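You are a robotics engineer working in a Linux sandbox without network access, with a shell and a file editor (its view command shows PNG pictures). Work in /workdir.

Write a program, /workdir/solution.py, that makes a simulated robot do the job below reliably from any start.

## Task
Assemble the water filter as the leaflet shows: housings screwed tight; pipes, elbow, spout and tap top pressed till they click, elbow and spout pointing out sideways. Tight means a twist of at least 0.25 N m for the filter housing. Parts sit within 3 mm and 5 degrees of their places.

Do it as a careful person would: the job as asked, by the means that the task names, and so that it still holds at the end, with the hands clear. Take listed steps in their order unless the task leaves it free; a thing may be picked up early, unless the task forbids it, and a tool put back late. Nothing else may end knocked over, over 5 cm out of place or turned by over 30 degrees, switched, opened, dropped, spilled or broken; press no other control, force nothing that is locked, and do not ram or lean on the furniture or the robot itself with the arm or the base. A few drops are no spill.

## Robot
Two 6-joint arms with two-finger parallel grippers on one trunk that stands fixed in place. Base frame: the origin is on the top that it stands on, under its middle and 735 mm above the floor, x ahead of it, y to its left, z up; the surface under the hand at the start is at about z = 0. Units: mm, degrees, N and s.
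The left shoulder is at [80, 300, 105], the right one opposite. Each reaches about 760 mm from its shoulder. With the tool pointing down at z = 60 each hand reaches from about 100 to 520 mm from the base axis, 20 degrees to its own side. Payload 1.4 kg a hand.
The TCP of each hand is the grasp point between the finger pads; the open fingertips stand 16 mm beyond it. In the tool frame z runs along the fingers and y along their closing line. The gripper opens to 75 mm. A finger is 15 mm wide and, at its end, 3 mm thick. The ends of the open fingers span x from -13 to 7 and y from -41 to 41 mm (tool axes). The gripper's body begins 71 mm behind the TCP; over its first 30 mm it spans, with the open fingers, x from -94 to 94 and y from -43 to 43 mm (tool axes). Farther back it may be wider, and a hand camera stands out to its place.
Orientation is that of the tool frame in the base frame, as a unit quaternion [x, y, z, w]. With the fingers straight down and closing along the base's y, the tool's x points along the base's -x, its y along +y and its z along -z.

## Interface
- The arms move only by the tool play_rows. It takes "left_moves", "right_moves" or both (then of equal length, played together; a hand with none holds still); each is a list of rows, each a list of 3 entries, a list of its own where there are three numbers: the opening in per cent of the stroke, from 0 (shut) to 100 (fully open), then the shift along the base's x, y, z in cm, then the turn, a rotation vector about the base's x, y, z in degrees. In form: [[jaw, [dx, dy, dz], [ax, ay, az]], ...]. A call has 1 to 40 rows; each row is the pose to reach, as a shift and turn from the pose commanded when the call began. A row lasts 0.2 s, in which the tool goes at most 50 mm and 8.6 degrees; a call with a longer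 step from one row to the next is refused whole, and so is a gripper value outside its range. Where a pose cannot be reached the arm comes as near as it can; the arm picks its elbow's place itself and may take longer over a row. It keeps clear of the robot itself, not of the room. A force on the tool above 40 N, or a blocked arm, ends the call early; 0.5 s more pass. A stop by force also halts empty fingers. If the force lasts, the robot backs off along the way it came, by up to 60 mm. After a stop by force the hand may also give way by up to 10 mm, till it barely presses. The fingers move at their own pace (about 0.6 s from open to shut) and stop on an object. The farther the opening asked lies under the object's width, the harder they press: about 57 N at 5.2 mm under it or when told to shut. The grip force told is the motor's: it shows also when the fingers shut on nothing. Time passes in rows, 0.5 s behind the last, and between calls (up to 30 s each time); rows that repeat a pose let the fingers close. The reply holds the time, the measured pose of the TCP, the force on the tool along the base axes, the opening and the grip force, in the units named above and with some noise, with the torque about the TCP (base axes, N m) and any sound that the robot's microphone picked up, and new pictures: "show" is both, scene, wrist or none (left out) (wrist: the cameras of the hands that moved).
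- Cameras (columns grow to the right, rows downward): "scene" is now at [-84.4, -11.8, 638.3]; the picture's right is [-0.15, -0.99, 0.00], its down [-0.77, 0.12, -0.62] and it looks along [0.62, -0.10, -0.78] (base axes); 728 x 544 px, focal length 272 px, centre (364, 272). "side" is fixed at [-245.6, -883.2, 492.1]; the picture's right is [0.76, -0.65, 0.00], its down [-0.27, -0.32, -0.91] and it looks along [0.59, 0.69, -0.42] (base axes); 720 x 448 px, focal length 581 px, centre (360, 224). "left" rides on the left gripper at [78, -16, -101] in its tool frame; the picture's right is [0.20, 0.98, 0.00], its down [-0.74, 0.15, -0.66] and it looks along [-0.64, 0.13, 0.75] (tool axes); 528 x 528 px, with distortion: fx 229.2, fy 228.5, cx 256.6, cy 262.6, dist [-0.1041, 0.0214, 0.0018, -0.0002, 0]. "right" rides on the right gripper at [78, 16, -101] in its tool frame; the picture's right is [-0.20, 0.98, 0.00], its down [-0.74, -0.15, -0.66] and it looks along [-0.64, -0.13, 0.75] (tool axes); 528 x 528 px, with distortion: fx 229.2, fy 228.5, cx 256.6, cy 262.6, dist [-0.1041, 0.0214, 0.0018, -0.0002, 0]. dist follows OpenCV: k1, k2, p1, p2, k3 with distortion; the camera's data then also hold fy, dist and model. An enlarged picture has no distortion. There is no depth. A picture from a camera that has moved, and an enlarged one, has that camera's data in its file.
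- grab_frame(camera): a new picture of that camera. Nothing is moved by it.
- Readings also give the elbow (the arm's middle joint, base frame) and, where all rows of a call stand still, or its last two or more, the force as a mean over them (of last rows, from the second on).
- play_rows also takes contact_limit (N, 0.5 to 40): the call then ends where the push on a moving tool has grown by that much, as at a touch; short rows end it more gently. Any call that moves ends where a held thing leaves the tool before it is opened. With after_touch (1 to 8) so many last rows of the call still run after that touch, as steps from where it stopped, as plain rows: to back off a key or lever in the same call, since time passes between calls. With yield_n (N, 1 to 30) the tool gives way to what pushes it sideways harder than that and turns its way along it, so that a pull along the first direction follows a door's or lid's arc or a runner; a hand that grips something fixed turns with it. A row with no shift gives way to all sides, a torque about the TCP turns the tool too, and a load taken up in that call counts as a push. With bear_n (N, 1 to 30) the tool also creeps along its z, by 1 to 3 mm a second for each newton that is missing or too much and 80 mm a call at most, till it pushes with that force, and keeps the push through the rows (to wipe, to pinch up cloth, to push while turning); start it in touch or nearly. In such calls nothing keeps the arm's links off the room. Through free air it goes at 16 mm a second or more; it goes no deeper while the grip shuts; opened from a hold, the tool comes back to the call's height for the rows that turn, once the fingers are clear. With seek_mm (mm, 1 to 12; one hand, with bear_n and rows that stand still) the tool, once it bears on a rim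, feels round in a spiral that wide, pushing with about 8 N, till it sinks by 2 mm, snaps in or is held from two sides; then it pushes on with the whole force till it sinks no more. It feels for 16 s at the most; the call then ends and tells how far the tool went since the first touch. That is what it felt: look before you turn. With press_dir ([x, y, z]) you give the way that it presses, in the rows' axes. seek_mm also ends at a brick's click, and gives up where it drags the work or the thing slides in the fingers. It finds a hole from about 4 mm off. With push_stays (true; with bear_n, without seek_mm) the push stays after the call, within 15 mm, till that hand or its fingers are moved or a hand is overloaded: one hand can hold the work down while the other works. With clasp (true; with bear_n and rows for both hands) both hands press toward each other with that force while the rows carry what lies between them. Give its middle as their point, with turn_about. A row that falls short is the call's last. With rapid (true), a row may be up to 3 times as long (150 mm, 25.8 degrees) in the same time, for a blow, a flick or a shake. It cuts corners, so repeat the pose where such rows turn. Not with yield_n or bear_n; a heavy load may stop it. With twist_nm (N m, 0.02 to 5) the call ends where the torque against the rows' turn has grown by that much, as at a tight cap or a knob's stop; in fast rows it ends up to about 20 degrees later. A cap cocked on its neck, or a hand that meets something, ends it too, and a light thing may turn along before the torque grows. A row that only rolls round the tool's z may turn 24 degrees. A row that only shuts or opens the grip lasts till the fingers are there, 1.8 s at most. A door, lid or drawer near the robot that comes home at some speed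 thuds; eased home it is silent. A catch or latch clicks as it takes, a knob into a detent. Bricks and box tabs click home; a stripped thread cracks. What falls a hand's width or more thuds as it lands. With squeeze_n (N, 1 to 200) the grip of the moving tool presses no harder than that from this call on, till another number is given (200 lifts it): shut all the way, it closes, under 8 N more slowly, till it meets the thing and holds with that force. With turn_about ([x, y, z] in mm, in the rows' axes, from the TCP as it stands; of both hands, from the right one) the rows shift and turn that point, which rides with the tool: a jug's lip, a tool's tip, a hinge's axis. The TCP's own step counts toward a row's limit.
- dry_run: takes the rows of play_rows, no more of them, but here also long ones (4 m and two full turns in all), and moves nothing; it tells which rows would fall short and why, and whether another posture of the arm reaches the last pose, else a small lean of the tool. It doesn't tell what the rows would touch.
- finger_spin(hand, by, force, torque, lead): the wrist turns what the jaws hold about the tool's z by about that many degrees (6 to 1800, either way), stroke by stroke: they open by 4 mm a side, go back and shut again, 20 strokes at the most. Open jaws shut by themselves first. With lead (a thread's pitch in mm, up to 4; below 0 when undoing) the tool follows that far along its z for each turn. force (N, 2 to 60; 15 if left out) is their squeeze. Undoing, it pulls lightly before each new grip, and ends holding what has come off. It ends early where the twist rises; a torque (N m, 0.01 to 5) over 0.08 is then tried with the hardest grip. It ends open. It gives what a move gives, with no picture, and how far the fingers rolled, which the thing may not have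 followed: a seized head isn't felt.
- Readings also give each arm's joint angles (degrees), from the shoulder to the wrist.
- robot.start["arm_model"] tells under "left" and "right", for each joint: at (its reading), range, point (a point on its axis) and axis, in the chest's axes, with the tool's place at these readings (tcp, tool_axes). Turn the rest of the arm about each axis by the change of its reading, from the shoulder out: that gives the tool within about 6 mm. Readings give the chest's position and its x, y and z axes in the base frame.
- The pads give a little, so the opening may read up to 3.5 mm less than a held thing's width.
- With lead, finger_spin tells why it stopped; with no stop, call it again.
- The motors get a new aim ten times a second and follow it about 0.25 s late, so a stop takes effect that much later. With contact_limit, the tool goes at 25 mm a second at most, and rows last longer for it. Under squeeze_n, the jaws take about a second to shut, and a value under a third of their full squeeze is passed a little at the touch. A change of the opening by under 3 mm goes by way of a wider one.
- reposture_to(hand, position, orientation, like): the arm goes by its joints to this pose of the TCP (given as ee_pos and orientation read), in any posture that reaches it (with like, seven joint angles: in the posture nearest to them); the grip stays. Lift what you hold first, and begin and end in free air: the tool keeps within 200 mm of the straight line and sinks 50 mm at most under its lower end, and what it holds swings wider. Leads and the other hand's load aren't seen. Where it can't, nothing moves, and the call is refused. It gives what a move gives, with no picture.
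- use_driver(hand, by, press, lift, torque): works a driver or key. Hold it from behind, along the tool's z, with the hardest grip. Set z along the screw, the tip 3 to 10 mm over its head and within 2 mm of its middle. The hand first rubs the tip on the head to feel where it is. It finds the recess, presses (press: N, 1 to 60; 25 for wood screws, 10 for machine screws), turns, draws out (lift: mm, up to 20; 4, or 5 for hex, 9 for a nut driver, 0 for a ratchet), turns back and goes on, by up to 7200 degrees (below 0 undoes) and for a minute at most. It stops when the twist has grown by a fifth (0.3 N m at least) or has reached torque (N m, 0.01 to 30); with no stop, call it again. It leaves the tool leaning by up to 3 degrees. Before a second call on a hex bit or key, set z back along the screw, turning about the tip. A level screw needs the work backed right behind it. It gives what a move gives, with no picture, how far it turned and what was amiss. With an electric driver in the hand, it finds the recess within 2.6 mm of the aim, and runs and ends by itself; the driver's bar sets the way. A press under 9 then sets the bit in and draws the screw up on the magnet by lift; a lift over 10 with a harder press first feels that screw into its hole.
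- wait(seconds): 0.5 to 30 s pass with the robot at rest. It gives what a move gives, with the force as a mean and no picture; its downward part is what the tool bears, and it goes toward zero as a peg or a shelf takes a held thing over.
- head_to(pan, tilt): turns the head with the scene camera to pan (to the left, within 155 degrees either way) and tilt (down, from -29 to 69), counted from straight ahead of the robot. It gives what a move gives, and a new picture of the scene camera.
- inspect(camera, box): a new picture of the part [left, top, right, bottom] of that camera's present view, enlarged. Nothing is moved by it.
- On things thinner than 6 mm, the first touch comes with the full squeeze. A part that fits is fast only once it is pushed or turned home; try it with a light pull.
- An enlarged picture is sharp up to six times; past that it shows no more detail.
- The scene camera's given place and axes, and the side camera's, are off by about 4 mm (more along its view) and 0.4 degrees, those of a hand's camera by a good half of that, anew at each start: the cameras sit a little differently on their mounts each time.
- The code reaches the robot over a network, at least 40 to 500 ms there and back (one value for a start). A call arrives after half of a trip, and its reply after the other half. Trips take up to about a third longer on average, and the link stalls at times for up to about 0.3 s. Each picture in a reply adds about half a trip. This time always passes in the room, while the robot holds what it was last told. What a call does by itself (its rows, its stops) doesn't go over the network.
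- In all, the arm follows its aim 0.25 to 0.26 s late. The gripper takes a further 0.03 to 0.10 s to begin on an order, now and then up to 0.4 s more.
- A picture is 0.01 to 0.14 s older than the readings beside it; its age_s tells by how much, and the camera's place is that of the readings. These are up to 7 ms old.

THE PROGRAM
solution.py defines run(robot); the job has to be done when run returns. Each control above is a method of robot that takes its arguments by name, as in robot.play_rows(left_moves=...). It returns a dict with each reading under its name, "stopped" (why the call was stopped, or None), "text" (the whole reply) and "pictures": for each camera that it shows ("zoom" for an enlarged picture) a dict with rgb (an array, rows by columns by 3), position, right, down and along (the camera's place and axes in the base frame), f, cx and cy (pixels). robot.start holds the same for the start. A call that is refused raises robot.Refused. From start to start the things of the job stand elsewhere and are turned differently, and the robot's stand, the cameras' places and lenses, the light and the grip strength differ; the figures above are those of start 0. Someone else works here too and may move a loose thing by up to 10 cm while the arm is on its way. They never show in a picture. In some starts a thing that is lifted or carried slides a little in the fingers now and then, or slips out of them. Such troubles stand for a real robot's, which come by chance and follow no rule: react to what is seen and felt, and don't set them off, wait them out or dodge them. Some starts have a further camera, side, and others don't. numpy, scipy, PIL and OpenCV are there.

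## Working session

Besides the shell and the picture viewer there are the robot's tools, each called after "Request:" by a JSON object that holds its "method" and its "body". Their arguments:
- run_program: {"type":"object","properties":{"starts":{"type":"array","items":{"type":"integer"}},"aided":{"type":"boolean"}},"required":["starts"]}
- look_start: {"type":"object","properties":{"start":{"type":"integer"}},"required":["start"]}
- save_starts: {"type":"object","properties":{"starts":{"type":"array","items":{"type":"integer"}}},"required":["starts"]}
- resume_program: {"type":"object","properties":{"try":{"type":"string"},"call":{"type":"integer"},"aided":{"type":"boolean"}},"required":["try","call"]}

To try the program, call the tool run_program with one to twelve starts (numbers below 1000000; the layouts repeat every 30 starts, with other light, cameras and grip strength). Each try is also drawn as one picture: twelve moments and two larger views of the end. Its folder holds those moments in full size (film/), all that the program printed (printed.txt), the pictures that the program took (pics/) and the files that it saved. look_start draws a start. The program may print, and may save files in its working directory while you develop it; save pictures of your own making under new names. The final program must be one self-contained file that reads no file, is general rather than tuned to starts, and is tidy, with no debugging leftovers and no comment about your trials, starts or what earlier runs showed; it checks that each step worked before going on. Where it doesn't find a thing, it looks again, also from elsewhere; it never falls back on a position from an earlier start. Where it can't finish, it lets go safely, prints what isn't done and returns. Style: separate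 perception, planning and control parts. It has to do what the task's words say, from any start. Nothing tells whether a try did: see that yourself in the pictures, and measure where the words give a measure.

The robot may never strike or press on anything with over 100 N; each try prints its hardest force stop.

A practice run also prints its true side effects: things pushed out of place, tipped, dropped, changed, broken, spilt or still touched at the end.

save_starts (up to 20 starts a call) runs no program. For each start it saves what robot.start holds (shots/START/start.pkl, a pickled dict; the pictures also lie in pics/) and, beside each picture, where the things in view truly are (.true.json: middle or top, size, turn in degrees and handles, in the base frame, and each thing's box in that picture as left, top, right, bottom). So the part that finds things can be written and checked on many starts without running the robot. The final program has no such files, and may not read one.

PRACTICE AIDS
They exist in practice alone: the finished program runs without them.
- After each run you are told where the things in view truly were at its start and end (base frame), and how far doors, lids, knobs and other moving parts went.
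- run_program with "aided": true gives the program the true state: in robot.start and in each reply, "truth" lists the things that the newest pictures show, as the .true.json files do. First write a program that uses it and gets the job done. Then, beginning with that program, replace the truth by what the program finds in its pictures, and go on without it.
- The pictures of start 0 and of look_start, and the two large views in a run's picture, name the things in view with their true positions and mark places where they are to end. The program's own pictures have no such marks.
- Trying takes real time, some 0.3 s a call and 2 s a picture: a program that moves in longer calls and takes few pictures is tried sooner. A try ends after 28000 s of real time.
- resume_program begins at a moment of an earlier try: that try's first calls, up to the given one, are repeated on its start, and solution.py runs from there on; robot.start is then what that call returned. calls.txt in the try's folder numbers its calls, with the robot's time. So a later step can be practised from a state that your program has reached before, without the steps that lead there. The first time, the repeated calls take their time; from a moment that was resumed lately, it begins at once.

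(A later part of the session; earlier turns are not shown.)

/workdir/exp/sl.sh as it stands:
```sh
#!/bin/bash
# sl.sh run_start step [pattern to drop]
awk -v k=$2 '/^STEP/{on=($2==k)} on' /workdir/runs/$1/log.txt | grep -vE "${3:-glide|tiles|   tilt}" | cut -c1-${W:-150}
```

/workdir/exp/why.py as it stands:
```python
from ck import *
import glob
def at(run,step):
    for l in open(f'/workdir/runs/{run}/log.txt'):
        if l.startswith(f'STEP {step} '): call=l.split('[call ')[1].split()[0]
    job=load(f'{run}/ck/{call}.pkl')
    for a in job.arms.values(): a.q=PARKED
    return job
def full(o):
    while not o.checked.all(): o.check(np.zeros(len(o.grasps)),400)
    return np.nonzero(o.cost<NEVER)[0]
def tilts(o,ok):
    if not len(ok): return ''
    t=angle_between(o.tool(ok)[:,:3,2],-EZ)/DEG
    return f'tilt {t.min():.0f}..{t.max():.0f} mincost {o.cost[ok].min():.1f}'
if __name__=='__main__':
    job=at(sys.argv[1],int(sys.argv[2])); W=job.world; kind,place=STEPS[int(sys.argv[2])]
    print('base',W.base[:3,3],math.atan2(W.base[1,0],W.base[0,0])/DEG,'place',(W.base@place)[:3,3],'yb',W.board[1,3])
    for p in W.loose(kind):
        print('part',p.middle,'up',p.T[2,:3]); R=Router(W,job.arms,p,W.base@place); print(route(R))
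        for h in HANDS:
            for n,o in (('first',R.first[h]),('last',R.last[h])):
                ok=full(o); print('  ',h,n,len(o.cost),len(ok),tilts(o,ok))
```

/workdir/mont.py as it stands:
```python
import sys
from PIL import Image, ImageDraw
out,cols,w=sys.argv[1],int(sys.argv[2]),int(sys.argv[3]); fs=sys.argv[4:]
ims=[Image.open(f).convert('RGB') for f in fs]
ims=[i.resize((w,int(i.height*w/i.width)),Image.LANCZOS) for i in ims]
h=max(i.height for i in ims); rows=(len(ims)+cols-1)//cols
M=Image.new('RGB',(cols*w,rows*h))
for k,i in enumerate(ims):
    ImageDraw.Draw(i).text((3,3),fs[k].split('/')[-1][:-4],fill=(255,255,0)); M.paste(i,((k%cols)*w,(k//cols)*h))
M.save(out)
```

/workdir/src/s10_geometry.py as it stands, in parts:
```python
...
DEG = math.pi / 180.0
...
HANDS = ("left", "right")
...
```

```bash
cd /workdir; F='glide|tiles|   tilt|survey|   sight|look prior|part moved'; p(){ echo "=== $1 $2"; W=120 exp/sl.sh 015_start$1 $2 "$F${4}" | sed 's/\[call.* t \([0-9]*\).*/t\1/; s/ read \[.*//' | head -$3; }; p 0 17 8; p 15 17 8; p 7 17 40 '|held|  at '; p 5 17 26 '|held|  at '
```

```text
=== 0 17
STEP 17 tap top t2158
  leg right 10.53 stop tilt 15 > 15 w 32.00 at [193.2 -526.9 10.6] t2158
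   gripped 30.60 of 32.00
   held 0.61 [-0.79 -0.21 0.13] [-0.06 -0.04 0.93] #318
  onward 0.10 final [194.0 -65.1 47.0] [-0.01 -0.01 1.00]
 TROUBLE there is no free way for the right arm t2181
   held 0.55 [-0.35 -0.16 0.68] [1.46 0.04 -5.60] #327
  onward 0.24 final [194.0 -65.1 47.0] [-0.01 -0.01 1.00]
=== 15 17
STEP 17 tap top t2178
  leg right 4.48 final tilt 30 > 30 w 32.00 at [432.1 -495.2 10.6] t2178
   gripped 30.60 of 32.00
   slipped? (0.36 0.36 0.30 0.30 0.24 0.14 0.02 0.04)
   held 0.36 [-3.53 -0.86 3.93] [0.82 -1.02 -0.33] #355
  onward 2.28 final [407.8 134.1 51.6] [0.01 0.00 1.00]
 TROUBLE there is no free way for the right arm t2201
   slipped? (0.36 0.36 0.30 0.30 0.25 0.07 0.24 0.04)
=== 7 17
STEP 17 tap top t1876
  leg right 3.04 final tilt 37 > 37 w 32.00 at [469.8 -400.9 10.6] t1876
   gripped 30.60 of 32.00
  onward 1.08 final [404.8 -26.3 49.3] [0.00 0.00 1.00]
  entered [1.49 3.67 13.8] of 13.90
  push 3.50 [2.56 1.51 12.9]
  push 3.50 [1.32 2.13 13.1]
  entered [1.93 0.99 13.8] of 13.90
  push 3.50 [1.43 1.21 12.9]
  push 3.50 [1.33 1.50 12.9]
  entered [2.62 2.24 13.7] of 13.90
  push 3.50 [1.97 1.84 13.1]
  push 3.50 [2.73 0.81 13.1]
  entered [3.62 2.12 13.8] of 13.90
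  push 3.50 [2.76 1.69 12.9]
  push 3.50 [2.72 1.67 12.9]
  entered [-0.07 1.55 13.6] of 13.90
  push 3.50 [0.61 -0.21 12.8]
  push 3.50 [-0.24 1.55 12.9]
  entered [0.85 3.49 13.8] of 13.90
  push 3.50 [1.05 2.22 13.0]
  push 3.50 [0.48 2.13 12.7]
  entered [2.72 2.36 13.7] of 13.90
  push 3.50 [3.58 0.24 13.0]
  push 3.50 [2.14 1.92 13.4]
 TROUBLE the tap top does not go in t1975
   slipped? (0.39 0.39 0.33 0.33 0.27 0.24 0.27 0.09)
  onward 7.13 stop [175.0 -141.2 0.00] [0.00 0.00 1.00]
  leg right 1.99 final tilt 15 > 15 w 32.00 at [175.3 -138.5 11.0] t2009
 TROUBLE the fingers met something on their way t2031
  leg right 2.19 final tilt 15 > 15 w 32.00 at [177.6 -140.2 9.87] t2039
 TROUBLE the fingers met something on their way t2056
  leg right 2.17 final tilt 15 > 15 w 32.00 at [177.3 -140.3 10.2] t2064
 TROUBLE the fingers met something on their way t2082
  leg right 2.18 final tilt 14 > 15 w 32.00 at [175.7 -139.3 10.3] t2089
   gripped 30.60 of 32.00
   slipped? (0.40 0.41 0.34 0.34 0.29 0.12 0.13 0.15)
  onward 0.44 final [403.9 -25.5 49.4] [0.00 -0.00 1.00]
  entered [1.55 3.49 11.2] of 13.90
  down [3.80 2.61 8.82]
=== 5 17
STEP 17 tap top t1746
  leg left 4.75 final tilt 37 > 38 w 32.00 at [469.0 -147.3 22.5] t1746
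   gripped 30.70 of 32.00
   slipped? (0.17 0.33 0.13 0.27 0.21 0.20 0.15 0.05)
  onward 1.94 final [314.4 68.0 50.3] [0.00 0.00 1.00]
   slipped? (0.42 0.42 0.34 0.34)
   slipped? (0.40 0.40 0.34 0.34 0.21 0.28 0.30 0.37)
  entered [1.02 2.31 13.4] of 13.90
  push 3.50 [-1.25 -1.74 13.1]
  push 3.50 [0.87 1.56 13.1]
   slipped? (0.41 0.41 0.35 0.35 0.25 0.29 0.29 0.28)
  entered [0.62 2.34 13.4] of 13.90
  push 3.50 [-0.97 -2.24 13.2]
  push 3.50 [0.35 1.06 13.1]
   slipped? (0.41 0.41 0.35 0.35 0.29 0.30 0.28 0.25)
  entered [1.24 1.71 13.5] of 13.90
  push 3.50 [-0.87 -2.28 13.0]
  push 3.50 [0.52 1.38 13.3]
   slipped? (0.40 0.40 0.35 0.35 0.30 0.28 0.30 0.29)
  entered [2.16 3.28 13.4] of 13.90
  push 3.50 [0.89 -0.62 12.9]
  push 3.50 [0.81 2.06 13.2]
   slipped? (0.40 0.40 0.34 0.34 0.27 0.28 0.29 0.27)
  entered [1.05 1.73 12.8] of 13.90
  push 3.50 [-1.85 -2.37 12.7]
  push 3.50 [1.65 0.52 12.6]
```

```bash
cd /workdir; W=130 exp/sl.sh 015_start7 17 'tiles|   tilt|survey' | sed -n 3,24p | sed 's/ read \[.*//'; W=130 exp/sl.sh 015_start5 17 'tiles|   tilt|survey' | sed -n 3,20p| sed 's/ read \[.*//'; n7=$(W=130 exp/sl.sh 015_start7 17 | grep held | grep -o '#[0-9]*' | tr -d '#' | head -4); n5=$(W=130 exp/sl.sh 015_start5 17 | grep held | grep -o '#[0-9]*' | tr -d '#' | head -4); python3 mont.py v/m.png 4 330 $(for n in $n7; do echo runs/015_start7/dbg/$n.jpg; done) $(for n in $n5; do echo runs/015_start5/dbg/$n.jpg; done)
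```

```text
   look prior 0.80 100.51 ((0.80 99.44))
   sight 0.80 chi 1 [-0.15 0.19 -1.02] [0.35 0.18 -0.02] #436
   part moved [0.70 -0.63 -0.48] 0.32
   glide [1.95 1.56 -4.03] dq [0.49 -0.13 0.80 1.67 0.96 0.50]
   glide [0.80 0.55 -0.92] dq [0.37 -0.63 0.76 1.24 1.10 0.30]
   gripped 30.60 of 32.00
   held 0.59 [0.96 -0.89 0.90] [2.48 -2.81 1.86] #437
  onward 1.08 final [404.8 -26.3 49.3] [0.00 0.00 1.00]
   held 0.56 [-1.21 -0.05 0.68] [0.36 -0.01 0.20] #438
   sight 0.69 chi 1 [-1.29 0.37 -0.21] [-0.15 0.25 0.01] #439
  at [2.83 2.21 23.0]
   glide [1.10 2.80 -5.01] dq [0.44 -0.09 0.68 1.67 1.04 0.44]
   held 0.56 [0.67 -0.19 0.24] [-0.12 -0.60 0.08] #440
   sight 0.63 chi 2 [-0.27 -0.35 0.30] [-0.05 -0.01 0.06] #441
  at [1.28 3.07 13.8]
   glide [1.05 3.72 3.36] dq [0.40 -0.47 -0.26 0.59 0.46 0.56]
  entered [1.49 3.67 13.8] of 13.90
  push 3.50 [2.56 1.51 12.9]
  push 3.50 [1.32 2.13 13.1]
   glide [0.29 2.05 -5.25] dq [0.43 -0.38 1.17 1.87 1.14 0.52]
   held 0.57 [0.09 0.26 0.04] [0.17 0.56 -0.04] #442
   sight 0.65 chi 0 [0.16 0.11 -0.06] [-0.02 -0.01 0.02] #443
   look prior 0.39 14.67 ()
   sight 0.40 chi 3 [6.19 -5.60 -3.44] [-1.17 -0.72 0.05] #348
   part moved [6.50 -4.11 -3.33] 1.38
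   glide [3.94 -0.59 7.70] dq [-0.10 -0.22 0.87 0.15 0.41 0.20]
   glide [0.11 -0.31 0.61] dq [0.03 0.06 0.24 0.15 0.15 0.10]
   gripped 30.70 of 32.00
   slipped? (0.17 0.33 0.13 0.27 0.21 0.20 0.15 0.05)
   held 0.33 [-2.74 0.75 -3.30] [0.08 0.39 -0.34] #349
  onward 1.94 final [314.4 68.0 50.3] [0.00 0.00 1.00]
   slipped? (0.42 0.42 0.34 0.34)
   held 0.42 [0.32 0.32 0.33] [-0.30 -0.23 0.06] #350
  at [1.01 -1.37 25.1]
   glide [-1.32 -0.53 -2.76] dq [0.10 0.37 0.14 0.03 -0.12 0.01]
   slipped? (0.40 0.40 0.34 0.34 0.21 0.28 0.30 0.37)
   held 0.40 [0.01 -0.07 -0.13] [-0.19 0.04 0.20] #351
  at [0.35 -1.54 16.2]
   glide [2.07 -0.77 2.84] dq [-0.12 -0.39 0.08 0.59 -0.13 0.08]
  entered [1.02 2.31 13.4] of 13.90
```

View /workdir/v/m.png

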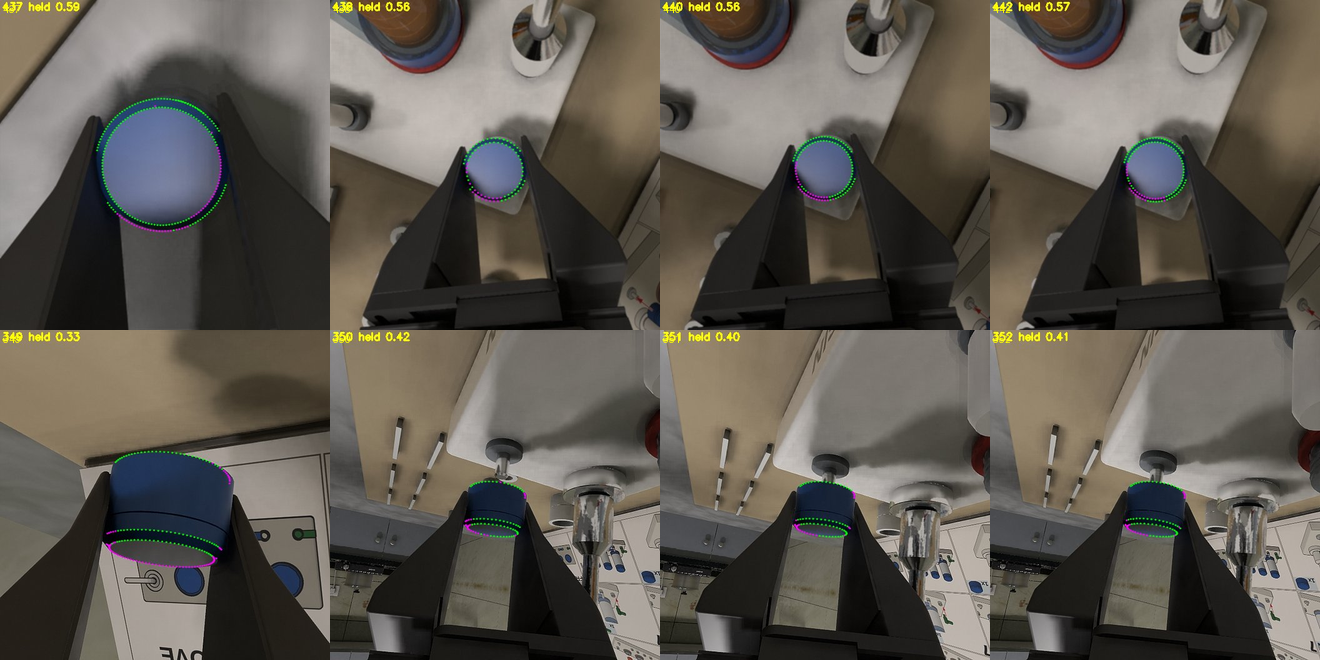

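```bash
cd /workdir/exp; cat > q2.py <<'E'
from why import *
np.set_printoptions(precision=2)
for s,steps in ((7,(12,14,15,16,17)),(0,(17,)),(5,(17,)),(4,(17,)),(6,(15,)),(8,(17,))):
  for k in steps:
    job=at(f'015_start{s}',k)
    for h in ('right',) if s==7 else HANDS:
        a=job.arms[h]; print(s,k,h[0],'sag',a.play_model[:,0]/DEG,'band',a.play_model[:,1]/DEG,a.in_step)
E
python3 q2.py; cd ..; grep -nE "glide|TROUBLE|TEXT|STEP" runs/015_start7/log.txt | awk '/STEP 14/{on=1} /STEP 16/{on=0} on' | sed 's/\[call.*//; s/glide \[[^]]*\]//' | cut -c1-230 | grep -B2 -A3 -E "TEXT" | head -40
```

```text
7 12 r sag [ 0.21  0.78  0.72 -0.45 -1.11 -0.17] band [0.41 0.61 0.73 0.5  0.51 0.36] True
7 14 r sag [ 0.62 -0.27  0.46 -0.93  0.48  0.66] band [0.39 0.61 0.59 0.5  0.57 0.35] True
7 15 r sag [ 0.47 -0.05  0.44 -1.41  0.93  0.47] band [0.34 0.61 0.59 0.5  0.57 0.31] True
7 16 r sag [ 0.47 -0.05  0.44 -1.41  0.93  0.47] band [0.34 0.61 0.59 0.5  0.57 0.31] True
7 17 r sag [ 0.47 -0.05  0.44 -1.41  0.93  0.47] band [0.34 0.61 0.59 0.5  0.57 0.31] True
0 17 l sag [-0.04 -0.16 -0.36 -0.38  0.23 -0.13] band [0.27 0.58 0.53 0.63 0.45 0.51] True
0 17 r sag [ 0.12  0.01 -0.11  0.11 -0.1   0.12] band [0.31 0.44 0.55 0.51 0.51 0.28] True
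5 17 l sag [ 0.07 -0.31 -0.51 -0.27 -0.29 -0.24] band [0.3  0.78 0.57 0.5  0.49 0.42] True
5 17 r sag [-0.18 -0.02 -0.01 -0.24 -0.15 -0.15] band [0.34 0.6  0.73 0.52 0.5  0.41] True
4 17 l sag [ 0.04 -0.07 -0.7   0.12 -0.09 -0.01] band [0.21 0.7  0.55 0.49 0.49 0.4 ] True
4 17 r sag [-0.01  0.08 -0.09  0.13  0.1   0.32] band [0.31 0.55 0.57 0.37 0.48 0.47] True
6 15 l sag [ 0.01 -0.19 -0.03 -0.19 -0.05 -0.02] band [0.28 0.69 0.61 0.5  0.55 0.31] True
6 15 r sag [ 0.28 -0.11 -0.5  -0.07 -0.15  0.23] band [0.28 0.6  0.73 0.5  0.46 0.49] True
8 17 l sag [ 0.12 -0.29 -0.24 -0.76  0.02 -0.1 ] band [0.31 0.68 0.61 0.49 0.45 0.5 ] True
8 17 r sag [ 0.01  0.13 -0.93 -0.59  0.05  0.09] band [0.19 0.66 0.72 0.49 0.47 0.36] True
635:    dq [-0.54 -0.29 0.07 -0.76 0.83 0.22]
639:    dq [0.08 -0.56 -0.04 -0.09 0.19 -0.09]
644:   TEXT 693 (right hand out of reach, approached as far as the arm can: row 2 (row 2: the arm would meet the robot's body; short by 10.0 mm and 2.0 degrees))
645: TROUBLE the right arm fell short of a pose 
646:   TEXT 697 (heard: snap)
647:   TEXT 698 (heard: pop)
656:    dq [0.88 0.11 0.46 0.96 -1.03 -0.43]
660:    dq [0.71 -0.25 0.25 1.07 -0.90 -0.49]
662:   TEXT 715 (right hand out of reach, approached as far as the arm can: row 3 (row 3: the arm would meet the robot's body; short by 8.0 mm and 2.0 degrees))
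663: TROUBLE the right arm fell short of a pose 
670:    dq [-0.31 -0.03 0.65 1.56 1.11 0.51]
671:    dq [-0.42 -0.72 0.14 0.59 1.03 0.31]
--
716:    dq [0.18 0.05 -0.12 -0.08 0.21 0.16]
720:    dq [-0.09 0.07 0.15 0.10 -0.28 -0.07]
723:   TEXT 801 (heard: snap)
727:STEP 15 trim ring 
730: TROUBLE there is no way to bring the trim ring to its place 
759: TROUBLE the trim ring cannot be brought to its place 
```

```bash
cd /workdir; grep -nE "glide|TROUBLE|TEXT|STEP" runs/015_start7/log.txt | sed 's/\[call.* t \([0-9]*\).*/t\1/; s/glide \[[^]]*\]//' | cut -c1-100 | awk -F: '$1>290 && $1<625' | awk '/STEP|TEXT|TROUBLE/{print; n=0; next} {n++; if(n<3) print}' | head -60; sed -n 636,660p runs/015_start7/log.txt | cut -c1-140
```

```text
292: TROUBLE the top guide is not where it was t621
304:    dq [0.42 -0.14 0.38 0.15 -0.06 0.32]
305:    dq [0.01 -0.15 0.06 0.10 -0.27 -0.10]
324:STEP 9 housing t688
330:    dq [-0.02 0.29 -0.29 -0.32 0.07 0.20]
331:    dq [0.14 -0.29 0.41 0.40 0.29 0.05]
393:   TEXT 448 (stopped in row 4 (left hand): the torque grew by the amount asked; the commanded po
398:STEP 10 housing t860
404:    dq [0.24 -0.14 0.23 -0.16 0.42 -0.33]
405:    dq [-0.18 0.18 -0.15 0.22 -0.33 0.12]
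468:   TEXT 529 (stopped in row 4 (left hand): the torque grew by the amount asked; the commanded po
473:STEP 11 housing t1036
479:    dq [0.04 0.03 0.18 -0.46 0.27 -0.44]
480:    dq [0.03 0.07 -0.16 0.38 0.00 -0.07]
546:   TEXT 614 (stopped in row 5 (left hand): the torque grew by the amount asked; the commanded po
551:STEP 12 link pipe t1228
557:    dq [0.32 0.46 0.82 0.13 -0.92 -0.17]
558:    dq [-0.06 0.43 -0.33 -0.34 -0.29 -0.40]
591:   TEXT 653 (heard: snap)
595:STEP 13 link pipe t1285
601:    dq [0.23 -0.12 0.74 0.20 0.46 0.08]
602:    dq [0.07 -0.00 0.02 -0.01 0.15 0.24]
616:   TEXT 671 (heard: snap)
620:STEP 14 elbow t1316
   held 0.51 [-0.21 0.09 0.13] [0.01 0.23 -0.00] #243
   sight 0.45 chi 9 [0.15 -0.51 -1.44] [-0.09 0.01 0.00] #244
  at [-0.15 -1.66 14.9]
   glide [-1.06 0.31 2.41] dq [0.08 -0.56 -0.04 -0.09 0.19 -0.09]
  entered [-1.05 0.63 9.23] of 10.20
  push 3.50 [0.25 -0.71 5.44] read [-0.90 4.50 3.50] 32.30
  down [1.21 -0.28 3.23]
  push 5.00 [0.63 -2.06 -0.40] read [0.50 5.90 4.10] 32.30
   TEXT 693 (right hand out of reach, approached as far as the arm can: row 2 (row 2: the arm would meet the robot's body; short by 10.0 mm 
 TROUBLE the right arm fell short of a pose [call 694 t 1359 cpu 141 mem 319]
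   TEXT 697 (heard: snap)
   TEXT 698 (heard: pop)
   tiles #245
survey (tap[470,-401,11]0.69 trim[704,-424,40]0.58 spou[407,-191,29]0.46) missing ()
   slipped? (0.36 0.36 0.30 0.30 0.23 0.20 0.23 0.19)
   held 0.36 [-0.35 -1.26 0.16] [2.05 -2.67 -1.18] #253
  onward 11.96 final [129.3 -34.4 43.6] [-0.01 -0.01 1.00]
   held 0.51 [0.47 1.49 0.09] [-1.00 -0.09 1.15] #254
   sight 0.52 chi 3 [-0.73 0.07 1.20] [0.26 -0.05 0.24] #255
  at [-0.08 3.73 23.4]
   glide [-2.33 1.42 -1.49] dq [0.88 0.11 0.46 0.96 -1.03 -0.43]
   held 0.51 [0.11 -0.02 0.11] [0.01 0.53 0.05] #256
   sight 0.47 chi 2 [-0.42 0.16 0.21] [0.04 -0.11 0.05] #257
  at [-1.94 1.26 13.6]
   glide [-1.29 2.17 2.25] dq [0.71 -0.25 0.25 1.07 -0.90 -0.49]
```

```bash
cd /workdir; F='glide|tiles|   tilt|survey|look prior|   turn|twist'; p(){ echo "=== $1 $2"; W=120 exp/sl.sh 015_start$1 $2 "$F${4}" | sed 's/\[call.* t \([0-9]*\).*/t\1/; s/ read \[.*//' | head -$3; }; p 6 9 40 '|part moved|held|  at '; p 6 11 46 '|part moved|  at |   sight|wound|gripped'; p 2 14 50 '|   sight|part moved|  at |held|push|entered|down|gripped' | grep -A1 -B2 TROUBLE | cut -c1-200
```

```text
=== 6 9
STEP 9 housing t900
  leg left 1.65 final tilt 45 > 45 w 54.80 at [357.3 191.5 74.4] t900
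   sight 0.51 chi 0 [-0.01 -0.01 0.01] [0.01 -0.01 1.03] #244
   gripped 54.90 of 54.80
  onward 1.06 final [367.5 -104.4 52.1] [0.00 0.01 1.00]
   sight 0.60 chi 4 [-1.51 -0.54 -1.42] [0.07 0.40 -0.10] #248
  entered [-2.78 2.37 13.7] of 13.20
  push 3.50 [1.29 -1.54 9.09]
  stroke left 3.16 112.50 tilt 45.00 z 118.07
   sight 0.29 chi 2 [-1.18 -1.22 -0.64] [-0.02 0.32 -0.21] #249
   sight 0.25 chi 4 [12.4 5.98 -0.01] [-0.04 -0.11 -4.51] #250
 TROUBLE the base is not where it was t944
  stroke right 2.12 150.00 tilt 15.00 z 91.83
   sight 0.66 chi 2 [-1.10 0.11 0.19] [0.08 0.17 0.31] #259
   gripped 54.90 of 54.80
  wound 149.78 False axis [0.00 -0.17 -0.00] t978
   gripped 54.40 of 54.80
  wound 298.93 False axis [-0.31 -0.35 -0.00] t996
   gripped 54.90 of 54.80
  wound 448.40 False axis [-0.50 0.20 -0.00] t1014
   gripped 55.30 of 54.80
  wound 597.62 False axis [-0.84 -0.99 -0.01] t1031
   gripped 54.50 of 54.80
  wound 746.72 False axis [-1.06 -1.03 -0.02] t1049
   gripped 54.80 of 54.80
  wound 896.40 False axis [-1.57 -1.27 -0.02] t1066
   gripped 55.00 of 54.80
  wound 1046.11 False axis [-1.96 -1.72 -0.03] t1083
   gripped 54.40 of 54.80
   TEXT 580 (stopped in row 4 (right hand): the torque grew by the amount asked; the commanded pose is now the measured 
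  wound 1088.94 True axis [-1.68 -1.73 -0.02] t1102
=== 6 11
STEP 11 housing t1386
  search [522.0 31.2 24.0] missing (housing) #297 t1400
  search [346.0 229.2 24.0] missing () #298 t1415
  leg left 0.84 final tilt 40 > 45 w 54.80 at [381.0 448.0 35.0] t1415
   slipped? (0.33 0.33 0.27 0.27 0.21 0.21 0.12 0.21)
   held 0.33 [1.58 0.37 -0.59] [0.16 -0.20 -0.15] #300
  onward 1.02 final [199.9 -64.0 50.0] [0.00 0.01 1.00]
   held 0.42 [-0.48 -0.20 -0.76] [0.06 0.21 -0.07] #301
   slipped? (0.33 0.33 0.28 0.28 -0.04 -0.03 0.21 0.21)
   held 0.33 [0.29 0.50 0.16] [0.11 -0.19 0.00] #303
  entered [-23.5 34.7 57.9] of 13.20
   slipped? (0.27 0.27 0.14 0.14 0.07 0.00 0.07 0.09)
   held 0.27 [0.01 0.15 0.09] [0.01 -0.02 0.04] #304
 TROUBLE the base is not where it was t1458
   held 0.42 [0.59 -1.21 -1.12] [-0.62 -0.49 0.20] #315
  onward 0.93 final [200.3 -37.7 53.0] [0.01 -0.01 1.00]
   held 0.40 [0.13 0.17 0.72] [0.05 0.14 -0.11] #316
   slipped? (0.15 0.15 0.26 0.13 0.32 0.15 0.14 -0.05)
   held 0.32 [-0.07 -0.38 1.81] [-0.31 19.5 -0.23] #318
 TROUBLE the base is not where it was t1483
   held 0.42 [-0.01 0.63 -3.31] [0.19 1.05 0.24] #329
  onward 7.00 stop [355.2 67.7 39.6] [-1.00 -0.00 0.00]
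   TEXT 795 (heard: thud stopped in row 25 (left hand): the held thing left the tool; the commanded pose is now the meas
 TROUBLE the left arm was stopped: stopped in row 25 (left hand): the held thing left the tool; the commanded pose is no
  LOST housing 0.20
  leg left 3.56 final tilt 41 > 60 w 54.80 at [577.7 24.8 41.0] t1506
   held 0.46 [-0.87 0.16 0.59] [-0.02 -0.20 0.02] #339
  onward 1.14 final [201.4 -37.2 50.8] [-0.01 -0.01 1.00]
   slipped? (0.32 0.32 0.26 0.26 0.20 0.12 0.06 0.20)
   held 0.32 [-0.26 -0.78 -0.84] [0.29 -0.30 0.07] #340
   slipped? (0.32 0.32 0.26 0.26 0.20 0.06 0.16 0.08)
   held 0.32 [0.23 0.22 0.15] [-0.07 0.03 0.05] #342
  entered [0.01 -1.13 12.0] of 13.20
  push 3.50 [0.01 -0.28 11.8]
  push 3.50 [-0.16 -0.37 11.5]
   slipped? (0.32 0.32 0.25 0.25 0.19 0.05 0.15 0.05)
   held 0.32 [-0.24 -0.13 0.37] [0.08 0.20 0.06] #344
  entered [-0.46 -0.73 11.7] of 13.20
  push 3.50 [-0.03 0.23 11.6]
  push 3.50 [-0.90 -0.84 11.2]
   slipped? (0.32 0.32 0.26 0.26 0.20 0.14 0.05 0.06)
   held 0.32 [-0.38 0.06 -0.31] [-0.03 0.53 -0.03] #346
  entered [-0.40 -1.29 11.7] of 13.20
  push 3.50 [0.53 -0.56 11.6]
  push 3.50 [0.23 -0.16 11.6]
   slipped? (0.32 0.32 0.26 0.26 0.20 0.14 0.05 0.06)
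  onward 3.41 final [307.5 241.4 47.2] [0.00 -0.01 1.00]
   TEXT 678 (stopped in row 3 (right hand): the arm was blocked; the commanded pose is now the measured one)
 TROUBLE the right arm was stopped: stopped in row 3 (right hand): the arm was blocked; the commanded pose is now the me
   slipped? (0.35 0.35 0.29 0.29 0.25 0.24 0.26 0.18)
--
   slipped? (0.45 0.45 0.45 0.45)
   TEXT 703 (stopped in row 3 (right hand): the arm was blocked; the commanded pose is now the measured one)
 TROUBLE the right arm was stopped: stopped in row 3 (right hand): the arm was blocked; the commanded pose is now the me
   slipped? (0.35 0.35 0.29 0.29 0.25 0.25 0.23 0.22)
--
  onward 24.54 stop [231.0 -436.0 7.18] [-0.08 1.00 0.00]
  leg right 14.75 stop tilt 45 > 45 w 33.40 at [220.5 -452.9 6.44] t1433
 TROUBLE the fingers met something on their way t1448
  leg right 17.73 stop tilt 31 > 60 w 33.40 at [223.0 -452.9 6.82] t1454
--
   slipped? (0.45 0.45 0.41 0.41)
   TEXT 827 (stopped in row 3 (right hand): the arm was blocked; the commanded pose is now the measured one)
 TROUBLE the right arm was stopped: stopped in row 3 (right hand): the arm was blocked; the commanded pose is now the me
   slipped? (0.36 0.36 0.30 0.30 0.26 0.24 0.24 0.25)
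```

```bash
cd /workdir; W=130 exp/sl.sh 015_start6 11 'tiles|   tilt|survey' | sed -n 9,26p | sed 's/ read \[.*//'; W=130 exp/sl.sh 015_start2 14 'tiles|   tilt|survey' | grep -B9 -m1 TEXT| sed 's/ read \[.*//'; grep -E "^ *(676|677|678)[ .:]" runs/015_start2/calls.txt | cut -c1-420;  python3 mont.py v/m.png 4 330 runs/015_start6/dbg/{249,301,302,303}.jpg
```

```text
   glide [-0.04 0.10 0.42] dq [0.00 -0.03 -0.04 -0.07 -0.04 -0.05]
   gripped 54.60 of 54.80
   slipped? (0.33 0.33 0.27 0.27 0.21 0.21 0.12 0.21)
   held 0.33 [1.58 0.37 -0.59] [0.16 -0.20 -0.15] #300
  onward 1.02 final [199.9 -64.0 50.0] [0.00 0.01 1.00]
   held 0.42 [-0.48 -0.20 -0.76] [0.06 0.21 -0.07] #301
   sight 0.42 chi 1 [-0.37 2.78 0.34] [0.06 -0.09 0.03] #302
  at [0.44 -5.61 115.4]
   glide [-2.45 2.95 -3.07] dq [-0.20 0.20 0.13 -1.04 -0.26 -0.01]
   glide [6.89 -24.2 44.4] dq [-0.20 -0.19 -2.24 7.46 0.56 -0.06]
   slipped? (0.33 0.33 0.28 0.28 -0.04 -0.03 0.21 0.21)
   held 0.33 [0.29 0.50 0.16] [0.11 -0.19 0.00] #303
  at [-22.5 33.8 64.2]
   glide [7.88 -24.5 46.1] dq [-0.05 -0.44 -1.90 8.21 0.73 -0.05]
  entered [-23.5 34.7 57.9] of 13.20
   glide [3.78 -11.9 17.9] dq [-0.12 0.11 -0.90 3.52 0.13 0.17]
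   slipped? (0.27 0.27 0.14 0.14 0.07 0.00 0.07 0.09)
   held 0.27 [0.01 0.15 0.09] [0.01 -0.02 0.04] #304
   glide [1.15 -0.15 -2.74] dq [0.14 0.37 -0.21 -0.14 0.24 -0.04]
   held 0.50 [0.24 -0.10 0.11] [0.16 1.01 -0.05] #198
   sight 0.55 chi 1 [0.13 -0.38 -0.48] [-0.04 0.03 -0.10] #199
  at [0.61 0.49 12.5]
   glide [1.00 0.16 0.70] dq [0.06 0.11 -0.35 -0.25 0.02 0.15]
  entered [-0.12 1.05 7.39] of 10.20
  down [-0.62 1.11 3.43]
  push 5.00 [-0.48 -0.97 -2.11]
  push 9.00 [-0.29 -1.44 -3.76]
   TEXT 678 (stopped in row 3 (right hand): the arm was blocked; the commanded pose is now the measured one)
676 1330.2 s play_rows
677 1331.4 s play_rows
678 1333.2 s play_rows
```

View /workdir/v/m.png

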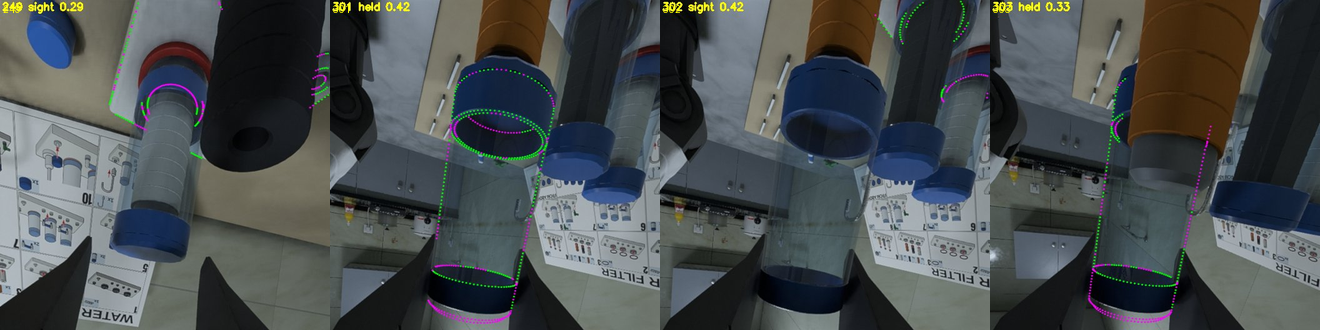

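```bash
cd /workdir; W=130 exp/sl.sh 015_start2 14 'tiles|   tilt|survey|glide|   sight|look prior|part moved|slipped' | sed 's/\[call.* t \([0-9]*\).*/t\1/' | grep -E "leg|push|TEXT|onward|SITS|entered" | cut -c1-100 | head -50;  python3 mont.py v/m.png 4 330 runs/015_start2/dbg/{195,196,198,199}.jpg
```

```text
  leg right 19.16 stop tilt 38 > 52 w 33.40 at [465.9 -204.5 18.3] t1259
  onward 12.29 stop [381.6 -33.3 47.6] [0.01 -0.00 1.00]
  entered [-0.81 -0.19 7.37] of 10.20
  leg right 4.99 final tilt 38 > 38 w 14.40 at [390.2 -28.4 66.3] t1303
  onward 3.41 final [307.5 241.4 47.2] [0.00 -0.01 1.00]
  entered [-0.12 1.05 7.39] of 10.20
  push 5.00 [-0.48 -0.97 -2.11] read [-4.00 -8.60 3.30] 13.30
  push 9.00 [-0.29 -1.44 -3.76] read [2.20 4.20 10.8] 13.30
   TEXT 678 (stopped in row 3 (right hand): the arm was blocked; the commanded pose is now the measu
  onward 9.19 final [307.8 241.2 47.2] [0.00 -0.00 1.00]
  entered [0.02 -0.10 7.69] of 10.20
  push 5.00 [1.06 -2.30 -2.14] read [-1.90 -3.90 3.40] 13.30
  push 9.00 [0.97 -3.52 -4.11] read [2.10 3.70 11.5] 13.30
   TEXT 703 (stopped in row 3 (right hand): the arm was blocked; the commanded pose is now the measu
  onward 2.08 stop [155.6 -8.03 5.11] [-0.66 0.39 0.64]
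  leg right 19.27 stop tilt 3 > 90 w 10.40 at [174.1 -3.35 6.44] t1391
  onward 24.54 stop [231.0 -436.0 7.18] [-0.08 1.00 0.00]
  leg right 14.75 stop tilt 45 > 45 w 33.40 at [220.5 -452.9 6.44] t1433
  leg right 17.73 stop tilt 31 > 60 w 33.40 at [223.0 -452.9 6.82] t1454
  onward 14.96 stop [308.0 240.9 47.4] [0.00 -0.01 1.00]
  entered [-2.98 1.56 11.0] of 10.20
  push 3.50 [-1.92 2.69 10.6] read [2.70 12.7 6.10] 32.30
  push 3.50 [-2.48 0.95 10.8] read [2.90 7.90 4.40] 32.30
  entered [-3.30 1.58 11.5] of 10.20
  push 3.50 [-3.34 -0.60 10.5] read [2.40 4.50 3.00] 32.30
  push 3.50 [-2.51 1.03 10.4] read [1.10 8.70 5.00] 32.30
  entered [-0.78 -0.46 9.49] of 10.20
  push 3.50 [2.15 -1.08 -0.56] read [-2.20 -8.40 0.40] 32.30
  leg right 29.39 stop tilt 53 > 53 w 33.40 at [302.8 250.7 65.3] t1525
  onward 25.98 stop [380.1 -33.9 47.3] [-0.00 -0.00 1.00]
  entered [-0.84 1.43 12.4] of 10.20
  push 3.50 [1.46 -4.35 5.88] read [0.00 -2.50 -0.40] 32.50
  leg right 14.86 final tilt 38 > 38 w 14.40 at [377.3 -25.5 65.5] t1555
  onward 13.56 final [308.2 241.8 47.1] [0.00 -0.00 1.00]
  entered [-0.23 -0.57 3.91] of 10.20
  push 5.00 [-0.12 -2.29 -1.60] read [2.80 4.70 7.10] 13.60
  push 9.00 [1.31 -2.67 -4.21] read [-0.20 -0.40 8.90] 13.60
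   TEXT 827 (stopped in row 3 (right hand): the arm was blocked; the commanded pose is now the measu
  onward 13.81 stop [381.8 -33.5 47.1] [0.00 -0.00 1.00]
  entered [0.14 -0.34 6.76] of 10.20
  leg right 19.67 stop tilt 45 > 45 w 14.40 at [386.3 -25.3 65.5] t1619
  onward 17.55 stop [307.4 241.1 46.9] [0.00 -0.00 1.00]
  entered [-0.54 0.17 9.59] of 10.20
  push 3.50 [1.90 -1.20 5.75] read [2.10 6.40 2.30] 13.60
  leg right 27.18 final tilt 45 > 45 w 14.40 at [312.8 249.9 65.2] t1650
  onward 19.56 final [308.4 241.6 46.9] [-0.00 -0.00 1.00]
  entered [0.12 -0.07 9.20] of 10.20
  push 3.50 [1.45 -1.36 1.33] read [1.60 2.90 3.40] 13.60
   TEXT 885 (heard: snap)
  push 5.00 [1.40 -1.30 -0.65] read [0.50 3.90 7.80] 13.60
```

View /workdir/v/m.png

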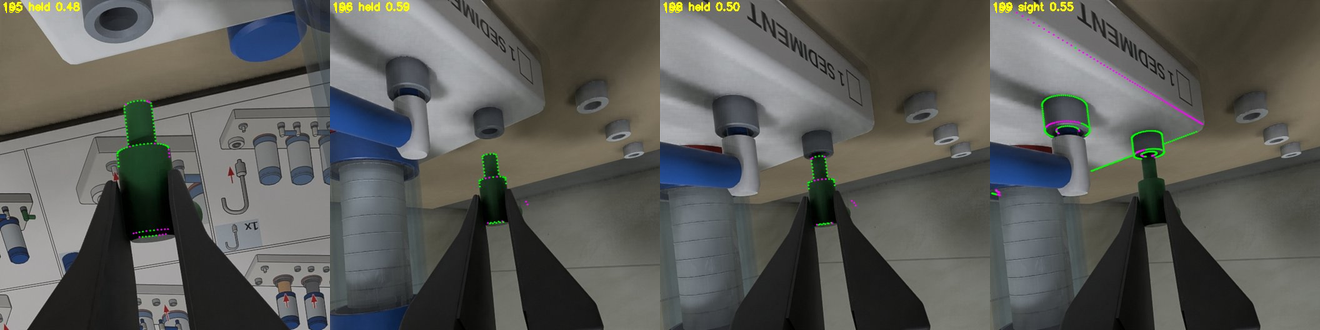

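```bash
cd /workdir; cp -r src /tmp/src_015; sed -n 148,220p src/s20_shapes.py; grep -n "def spread" -A6 src/s50_calibration.py; grep -n "def expect" -A22 src/s50_calibration.py; grep -n "def loosen_base" -A8 src/s50_calibration.py; cat exp/ed.py
```

```text
class Shape:
    """The solids of a part, and its straight edges as (a, b, outward, tint)."""

    def __init__(self, solids, lines=(), blocks=()):
        self.solids, self.lines, self.blocks = solids, lines, blocks
        get = lambda key: np.array([s[key] for s in solids])
        self.rods = Rods(get("a"), get("b"), (get("ra") + get("rb")) / 2, get("bore"))
        solid = ~get("clear")
        self.opaque = Rods(self.rods.a, self.rods.b, np.minimum(get("ra"), get("rb")), get("bore")).subset(solid)
        self._samples = {}
        self.tints = set(get("tint").tolist())
        self.skin = np.concatenate([a + t * (b - a) + radial * (ra + t * (rb - ra))
                                    for a, b, ra, rb in zip(get("a"), get("b"), get("ra"), get("rb"))
                                    for radial in [circle(frame_along(b - a), max(8, int(1.5 * ra)))]
                                    for t in np.linspace(0.0, 1.0, 2 + round(norm(b - a) / 6))])
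        self.middle = (self.skin.max(0) + self.skin.min(0)) / 2
        self.reach = norm(self.skin - self.middle).max()

    def samples(self, step):
        """Points on the creases, and stations along the round sides."""
        if step not in self._samples:
            creases, sides = [], []
            for s in self.solids:
                length, F = norm(s["b"] - s["a"]), frame_along(s["b"] - s["a"])
                for end, centre, outer, cap in ((0, s["a"], s["ra"], -F[:, 2]), (1, s["b"], s["rb"], F[:, 2])):
                    for radius, way, used in ((outer, 1.0, s["rims"][end]), (s["bore"], -1.0, s["bores"][end])):
                        if used:
                            n = max(8, int(2 * math.pi * radius / step))
                            radial = circle(F, n)
                            creases.append(np.c_[centre + radius * radial, np.cross(F[:, 2], radial), way * radial,
                                                 np.tile(cap, (n, 1)), np.full(n, s["tint"])])
                n = max(1, round(length / step))
                if length > 1.8:
                    t = ((np.arange(n) + 0.5) / n)[:, None]
                    sides.append(np.c_[s["a"] + t * (s["b"] - s["a"]), np.tile(F[:, 2], (n, 1)),
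                                       s["ra"] + t * (s["rb"] - s["ra"]), np.full(n, (s["rb"] - s["ra"]) / length),
                                       np.full(n, s["tint"])])
            for a, b, outward, cap, tint in self.lines:
                a, b = np.array(a, float), np.array(b, float)
                n = max(2, int(norm(b - a) / step / 2))
                creases.append(np.c_[a + ((np.arange(n) + 0.5) / n)[:, None] * (b - a),
                                     np.tile(np.r_[unit(b - a), outward, cap, tint], (n, 1))])
            c, s = np.concatenate(creases), np.concatenate(sides)
            self._samples[step] = (
                dict(point=c[:, :3], tangent=c[:, 3:6], side=c[:, 6:9], cap=c[:, 9:12], tint=c[:, 12].astype(int)),
                dict(centre=s[:, :3], axis=s[:, 3:6], radius=s[:, 6:7], slope=s[:, 7:8], tint=s[:, 8].astype(int)))
        return self._samples[step]

    def outline(self, eye, step):
        """The edges seen from the eye (part frame): points, tangents, outward directions, tints, and
        whether they bound the solid."""
        crease, side = self.samples(step)
        sight = unit(eye - crease["point"])
        side_seen, cap_seen = np.sum(sight * crease["side"], 1) > 0, np.sum(sight * crease["cap"], 1) > 0
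        keep = side_seen | cap_seen
        to_eye = eye - side["centre"]
        to_eye = to_eye - side["axis"] * np.sum(to_eye * side["axis"], 1, keepdims=True)
        cosine = np.minimum(side["radius"] / np.maximum(norm(to_eye)[:, None], 1e-6), 1.0)
        front, across = unit(to_eye) * cosine, np.cross(side["axis"], unit(to_eye)) * np.sqrt(1 - cosine ** 2)
        seen = np.tile(cosine[:, 0] < 0.9, 2)
        radial = np.r_[front + across, front - across][seen]
        twice = lambda v: np.concatenate([v, v])[seen]
        points = np.r_[crease["point"][keep], twice(side["centre"]) + twice(side["radius"]) * radial]
        tangents = np.r_[crease["tangent"][keep], unit(twice(side["axis"]) + twice(side["slope"]) * radial)]
        outward = np.r_[unit(crease["side"] + crease["cap"])[keep], radial]
        lift = np.r_[crease["side"][keep] * 0.4, radial * 0.4]
        tints = np.r_[crease["tint"][keep], twice(side["tint"])]
        bounds = np.r_[(side_seen != cap_seen)[keep], np.ones(len(radial), bool)]
        probe = points + lift + 0.6 * unit(eye - points)
        hidden = self.opaque.hide(probe, eye)
        for block in self.blocks:
            hidden |= block.hide(probe, eye)
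        return tuple(v[~hidden] for v in (points, tangents, outward, tints, bounds))
29:def spread(shift_mm, turn_deg):
30-    """The covariance of a pose step."""
31-    return np.linalg.inv(information(shift_mm, turn_deg))
32-
33-
34-class Calibration:
35-    """A Kalman filter over the errors of both arms and the pose of the base.
105:    def expect(self, hand, posture, point, own_spread=None):
106-        """Before a fit: the sensitivity, and how firmly the thing is expected where it is thought to be.
107-        Without a spread of its own, the thing is the base."""
108-        slopes = self.sensitivity(hand, posture, point)
109-        if own_spread is None:
110-            slopes[:, self.base_slots], own_spread = np.eye(6), 0.0
111-        return slopes, np.linalg.inv(slopes @ self.covariance @ slopes.T + own_spread + spread(0.15, 0.04))
112-
113-    def learn(self, slopes, firmness, surprise, gained):
114-        """After a fit: takes in by how much it moved the thing. Returns the step of the base."""
115-        gain = self.covariance @ slopes.T @ firmness
116-        self.state += gain @ surprise
117-        self.covariance -= gain @ (np.linalg.inv(firmness) - np.linalg.inv(firmness + gained)) @ gain.T
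118-        step = self.state[self.base_slots].copy()
119-        self.state[self.base_slots] = 0.0
120-        return step
121-
122-
123-class Kinematics:
124-    """One arm with its lasting errors, good for many poses at once."""
125-
126-    def __init__(self, hand, footing, offsets):
127-        self.hand, self.footing, self.offsets = hand, footing, offsets
102:    def loosen_base(self, shift_mm, turn_deg):
103-        self.covariance[np.ix_(self.base_slots, self.base_slots)] += spread(shift_mm, turn_deg)
104-
105-    def expect(self, hand, posture, point, own_spread=None):
106-        """Before a fit: the sensitivity, and how firmly the thing is expected where it is thought to be.
107-        Without a spread of its own, the thing is the base."""
108-        slopes = self.sensitivity(hand, posture, point)
109-        if own_spread is None:
110-            slopes[:, self.base_slots], own_spread = np.eye(6), 0.0
def sub(f,a,b,n=1):
    f='/workdir/src/'+f if not f.startswith('/') else f
    s=open(f).read(); assert s.count(a)>=1,(f,a); open(f,'w').write(s.replace(a,b) if n==0 else s.replace(a,b,n))
def cut(f,a,b,new):
    f='/workdir/src/'+f if not f.startswith('/') else f
    s=open(f).read(); i=s.index(a); j=s.index(b,i) if b else len(s); open(f,'w').write(s[:i]+new+s[j:])
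```

```bash
cd /workdir; diff -rq src /tmp/src_015 | grep -v pycache
```

```text
(no output)
```

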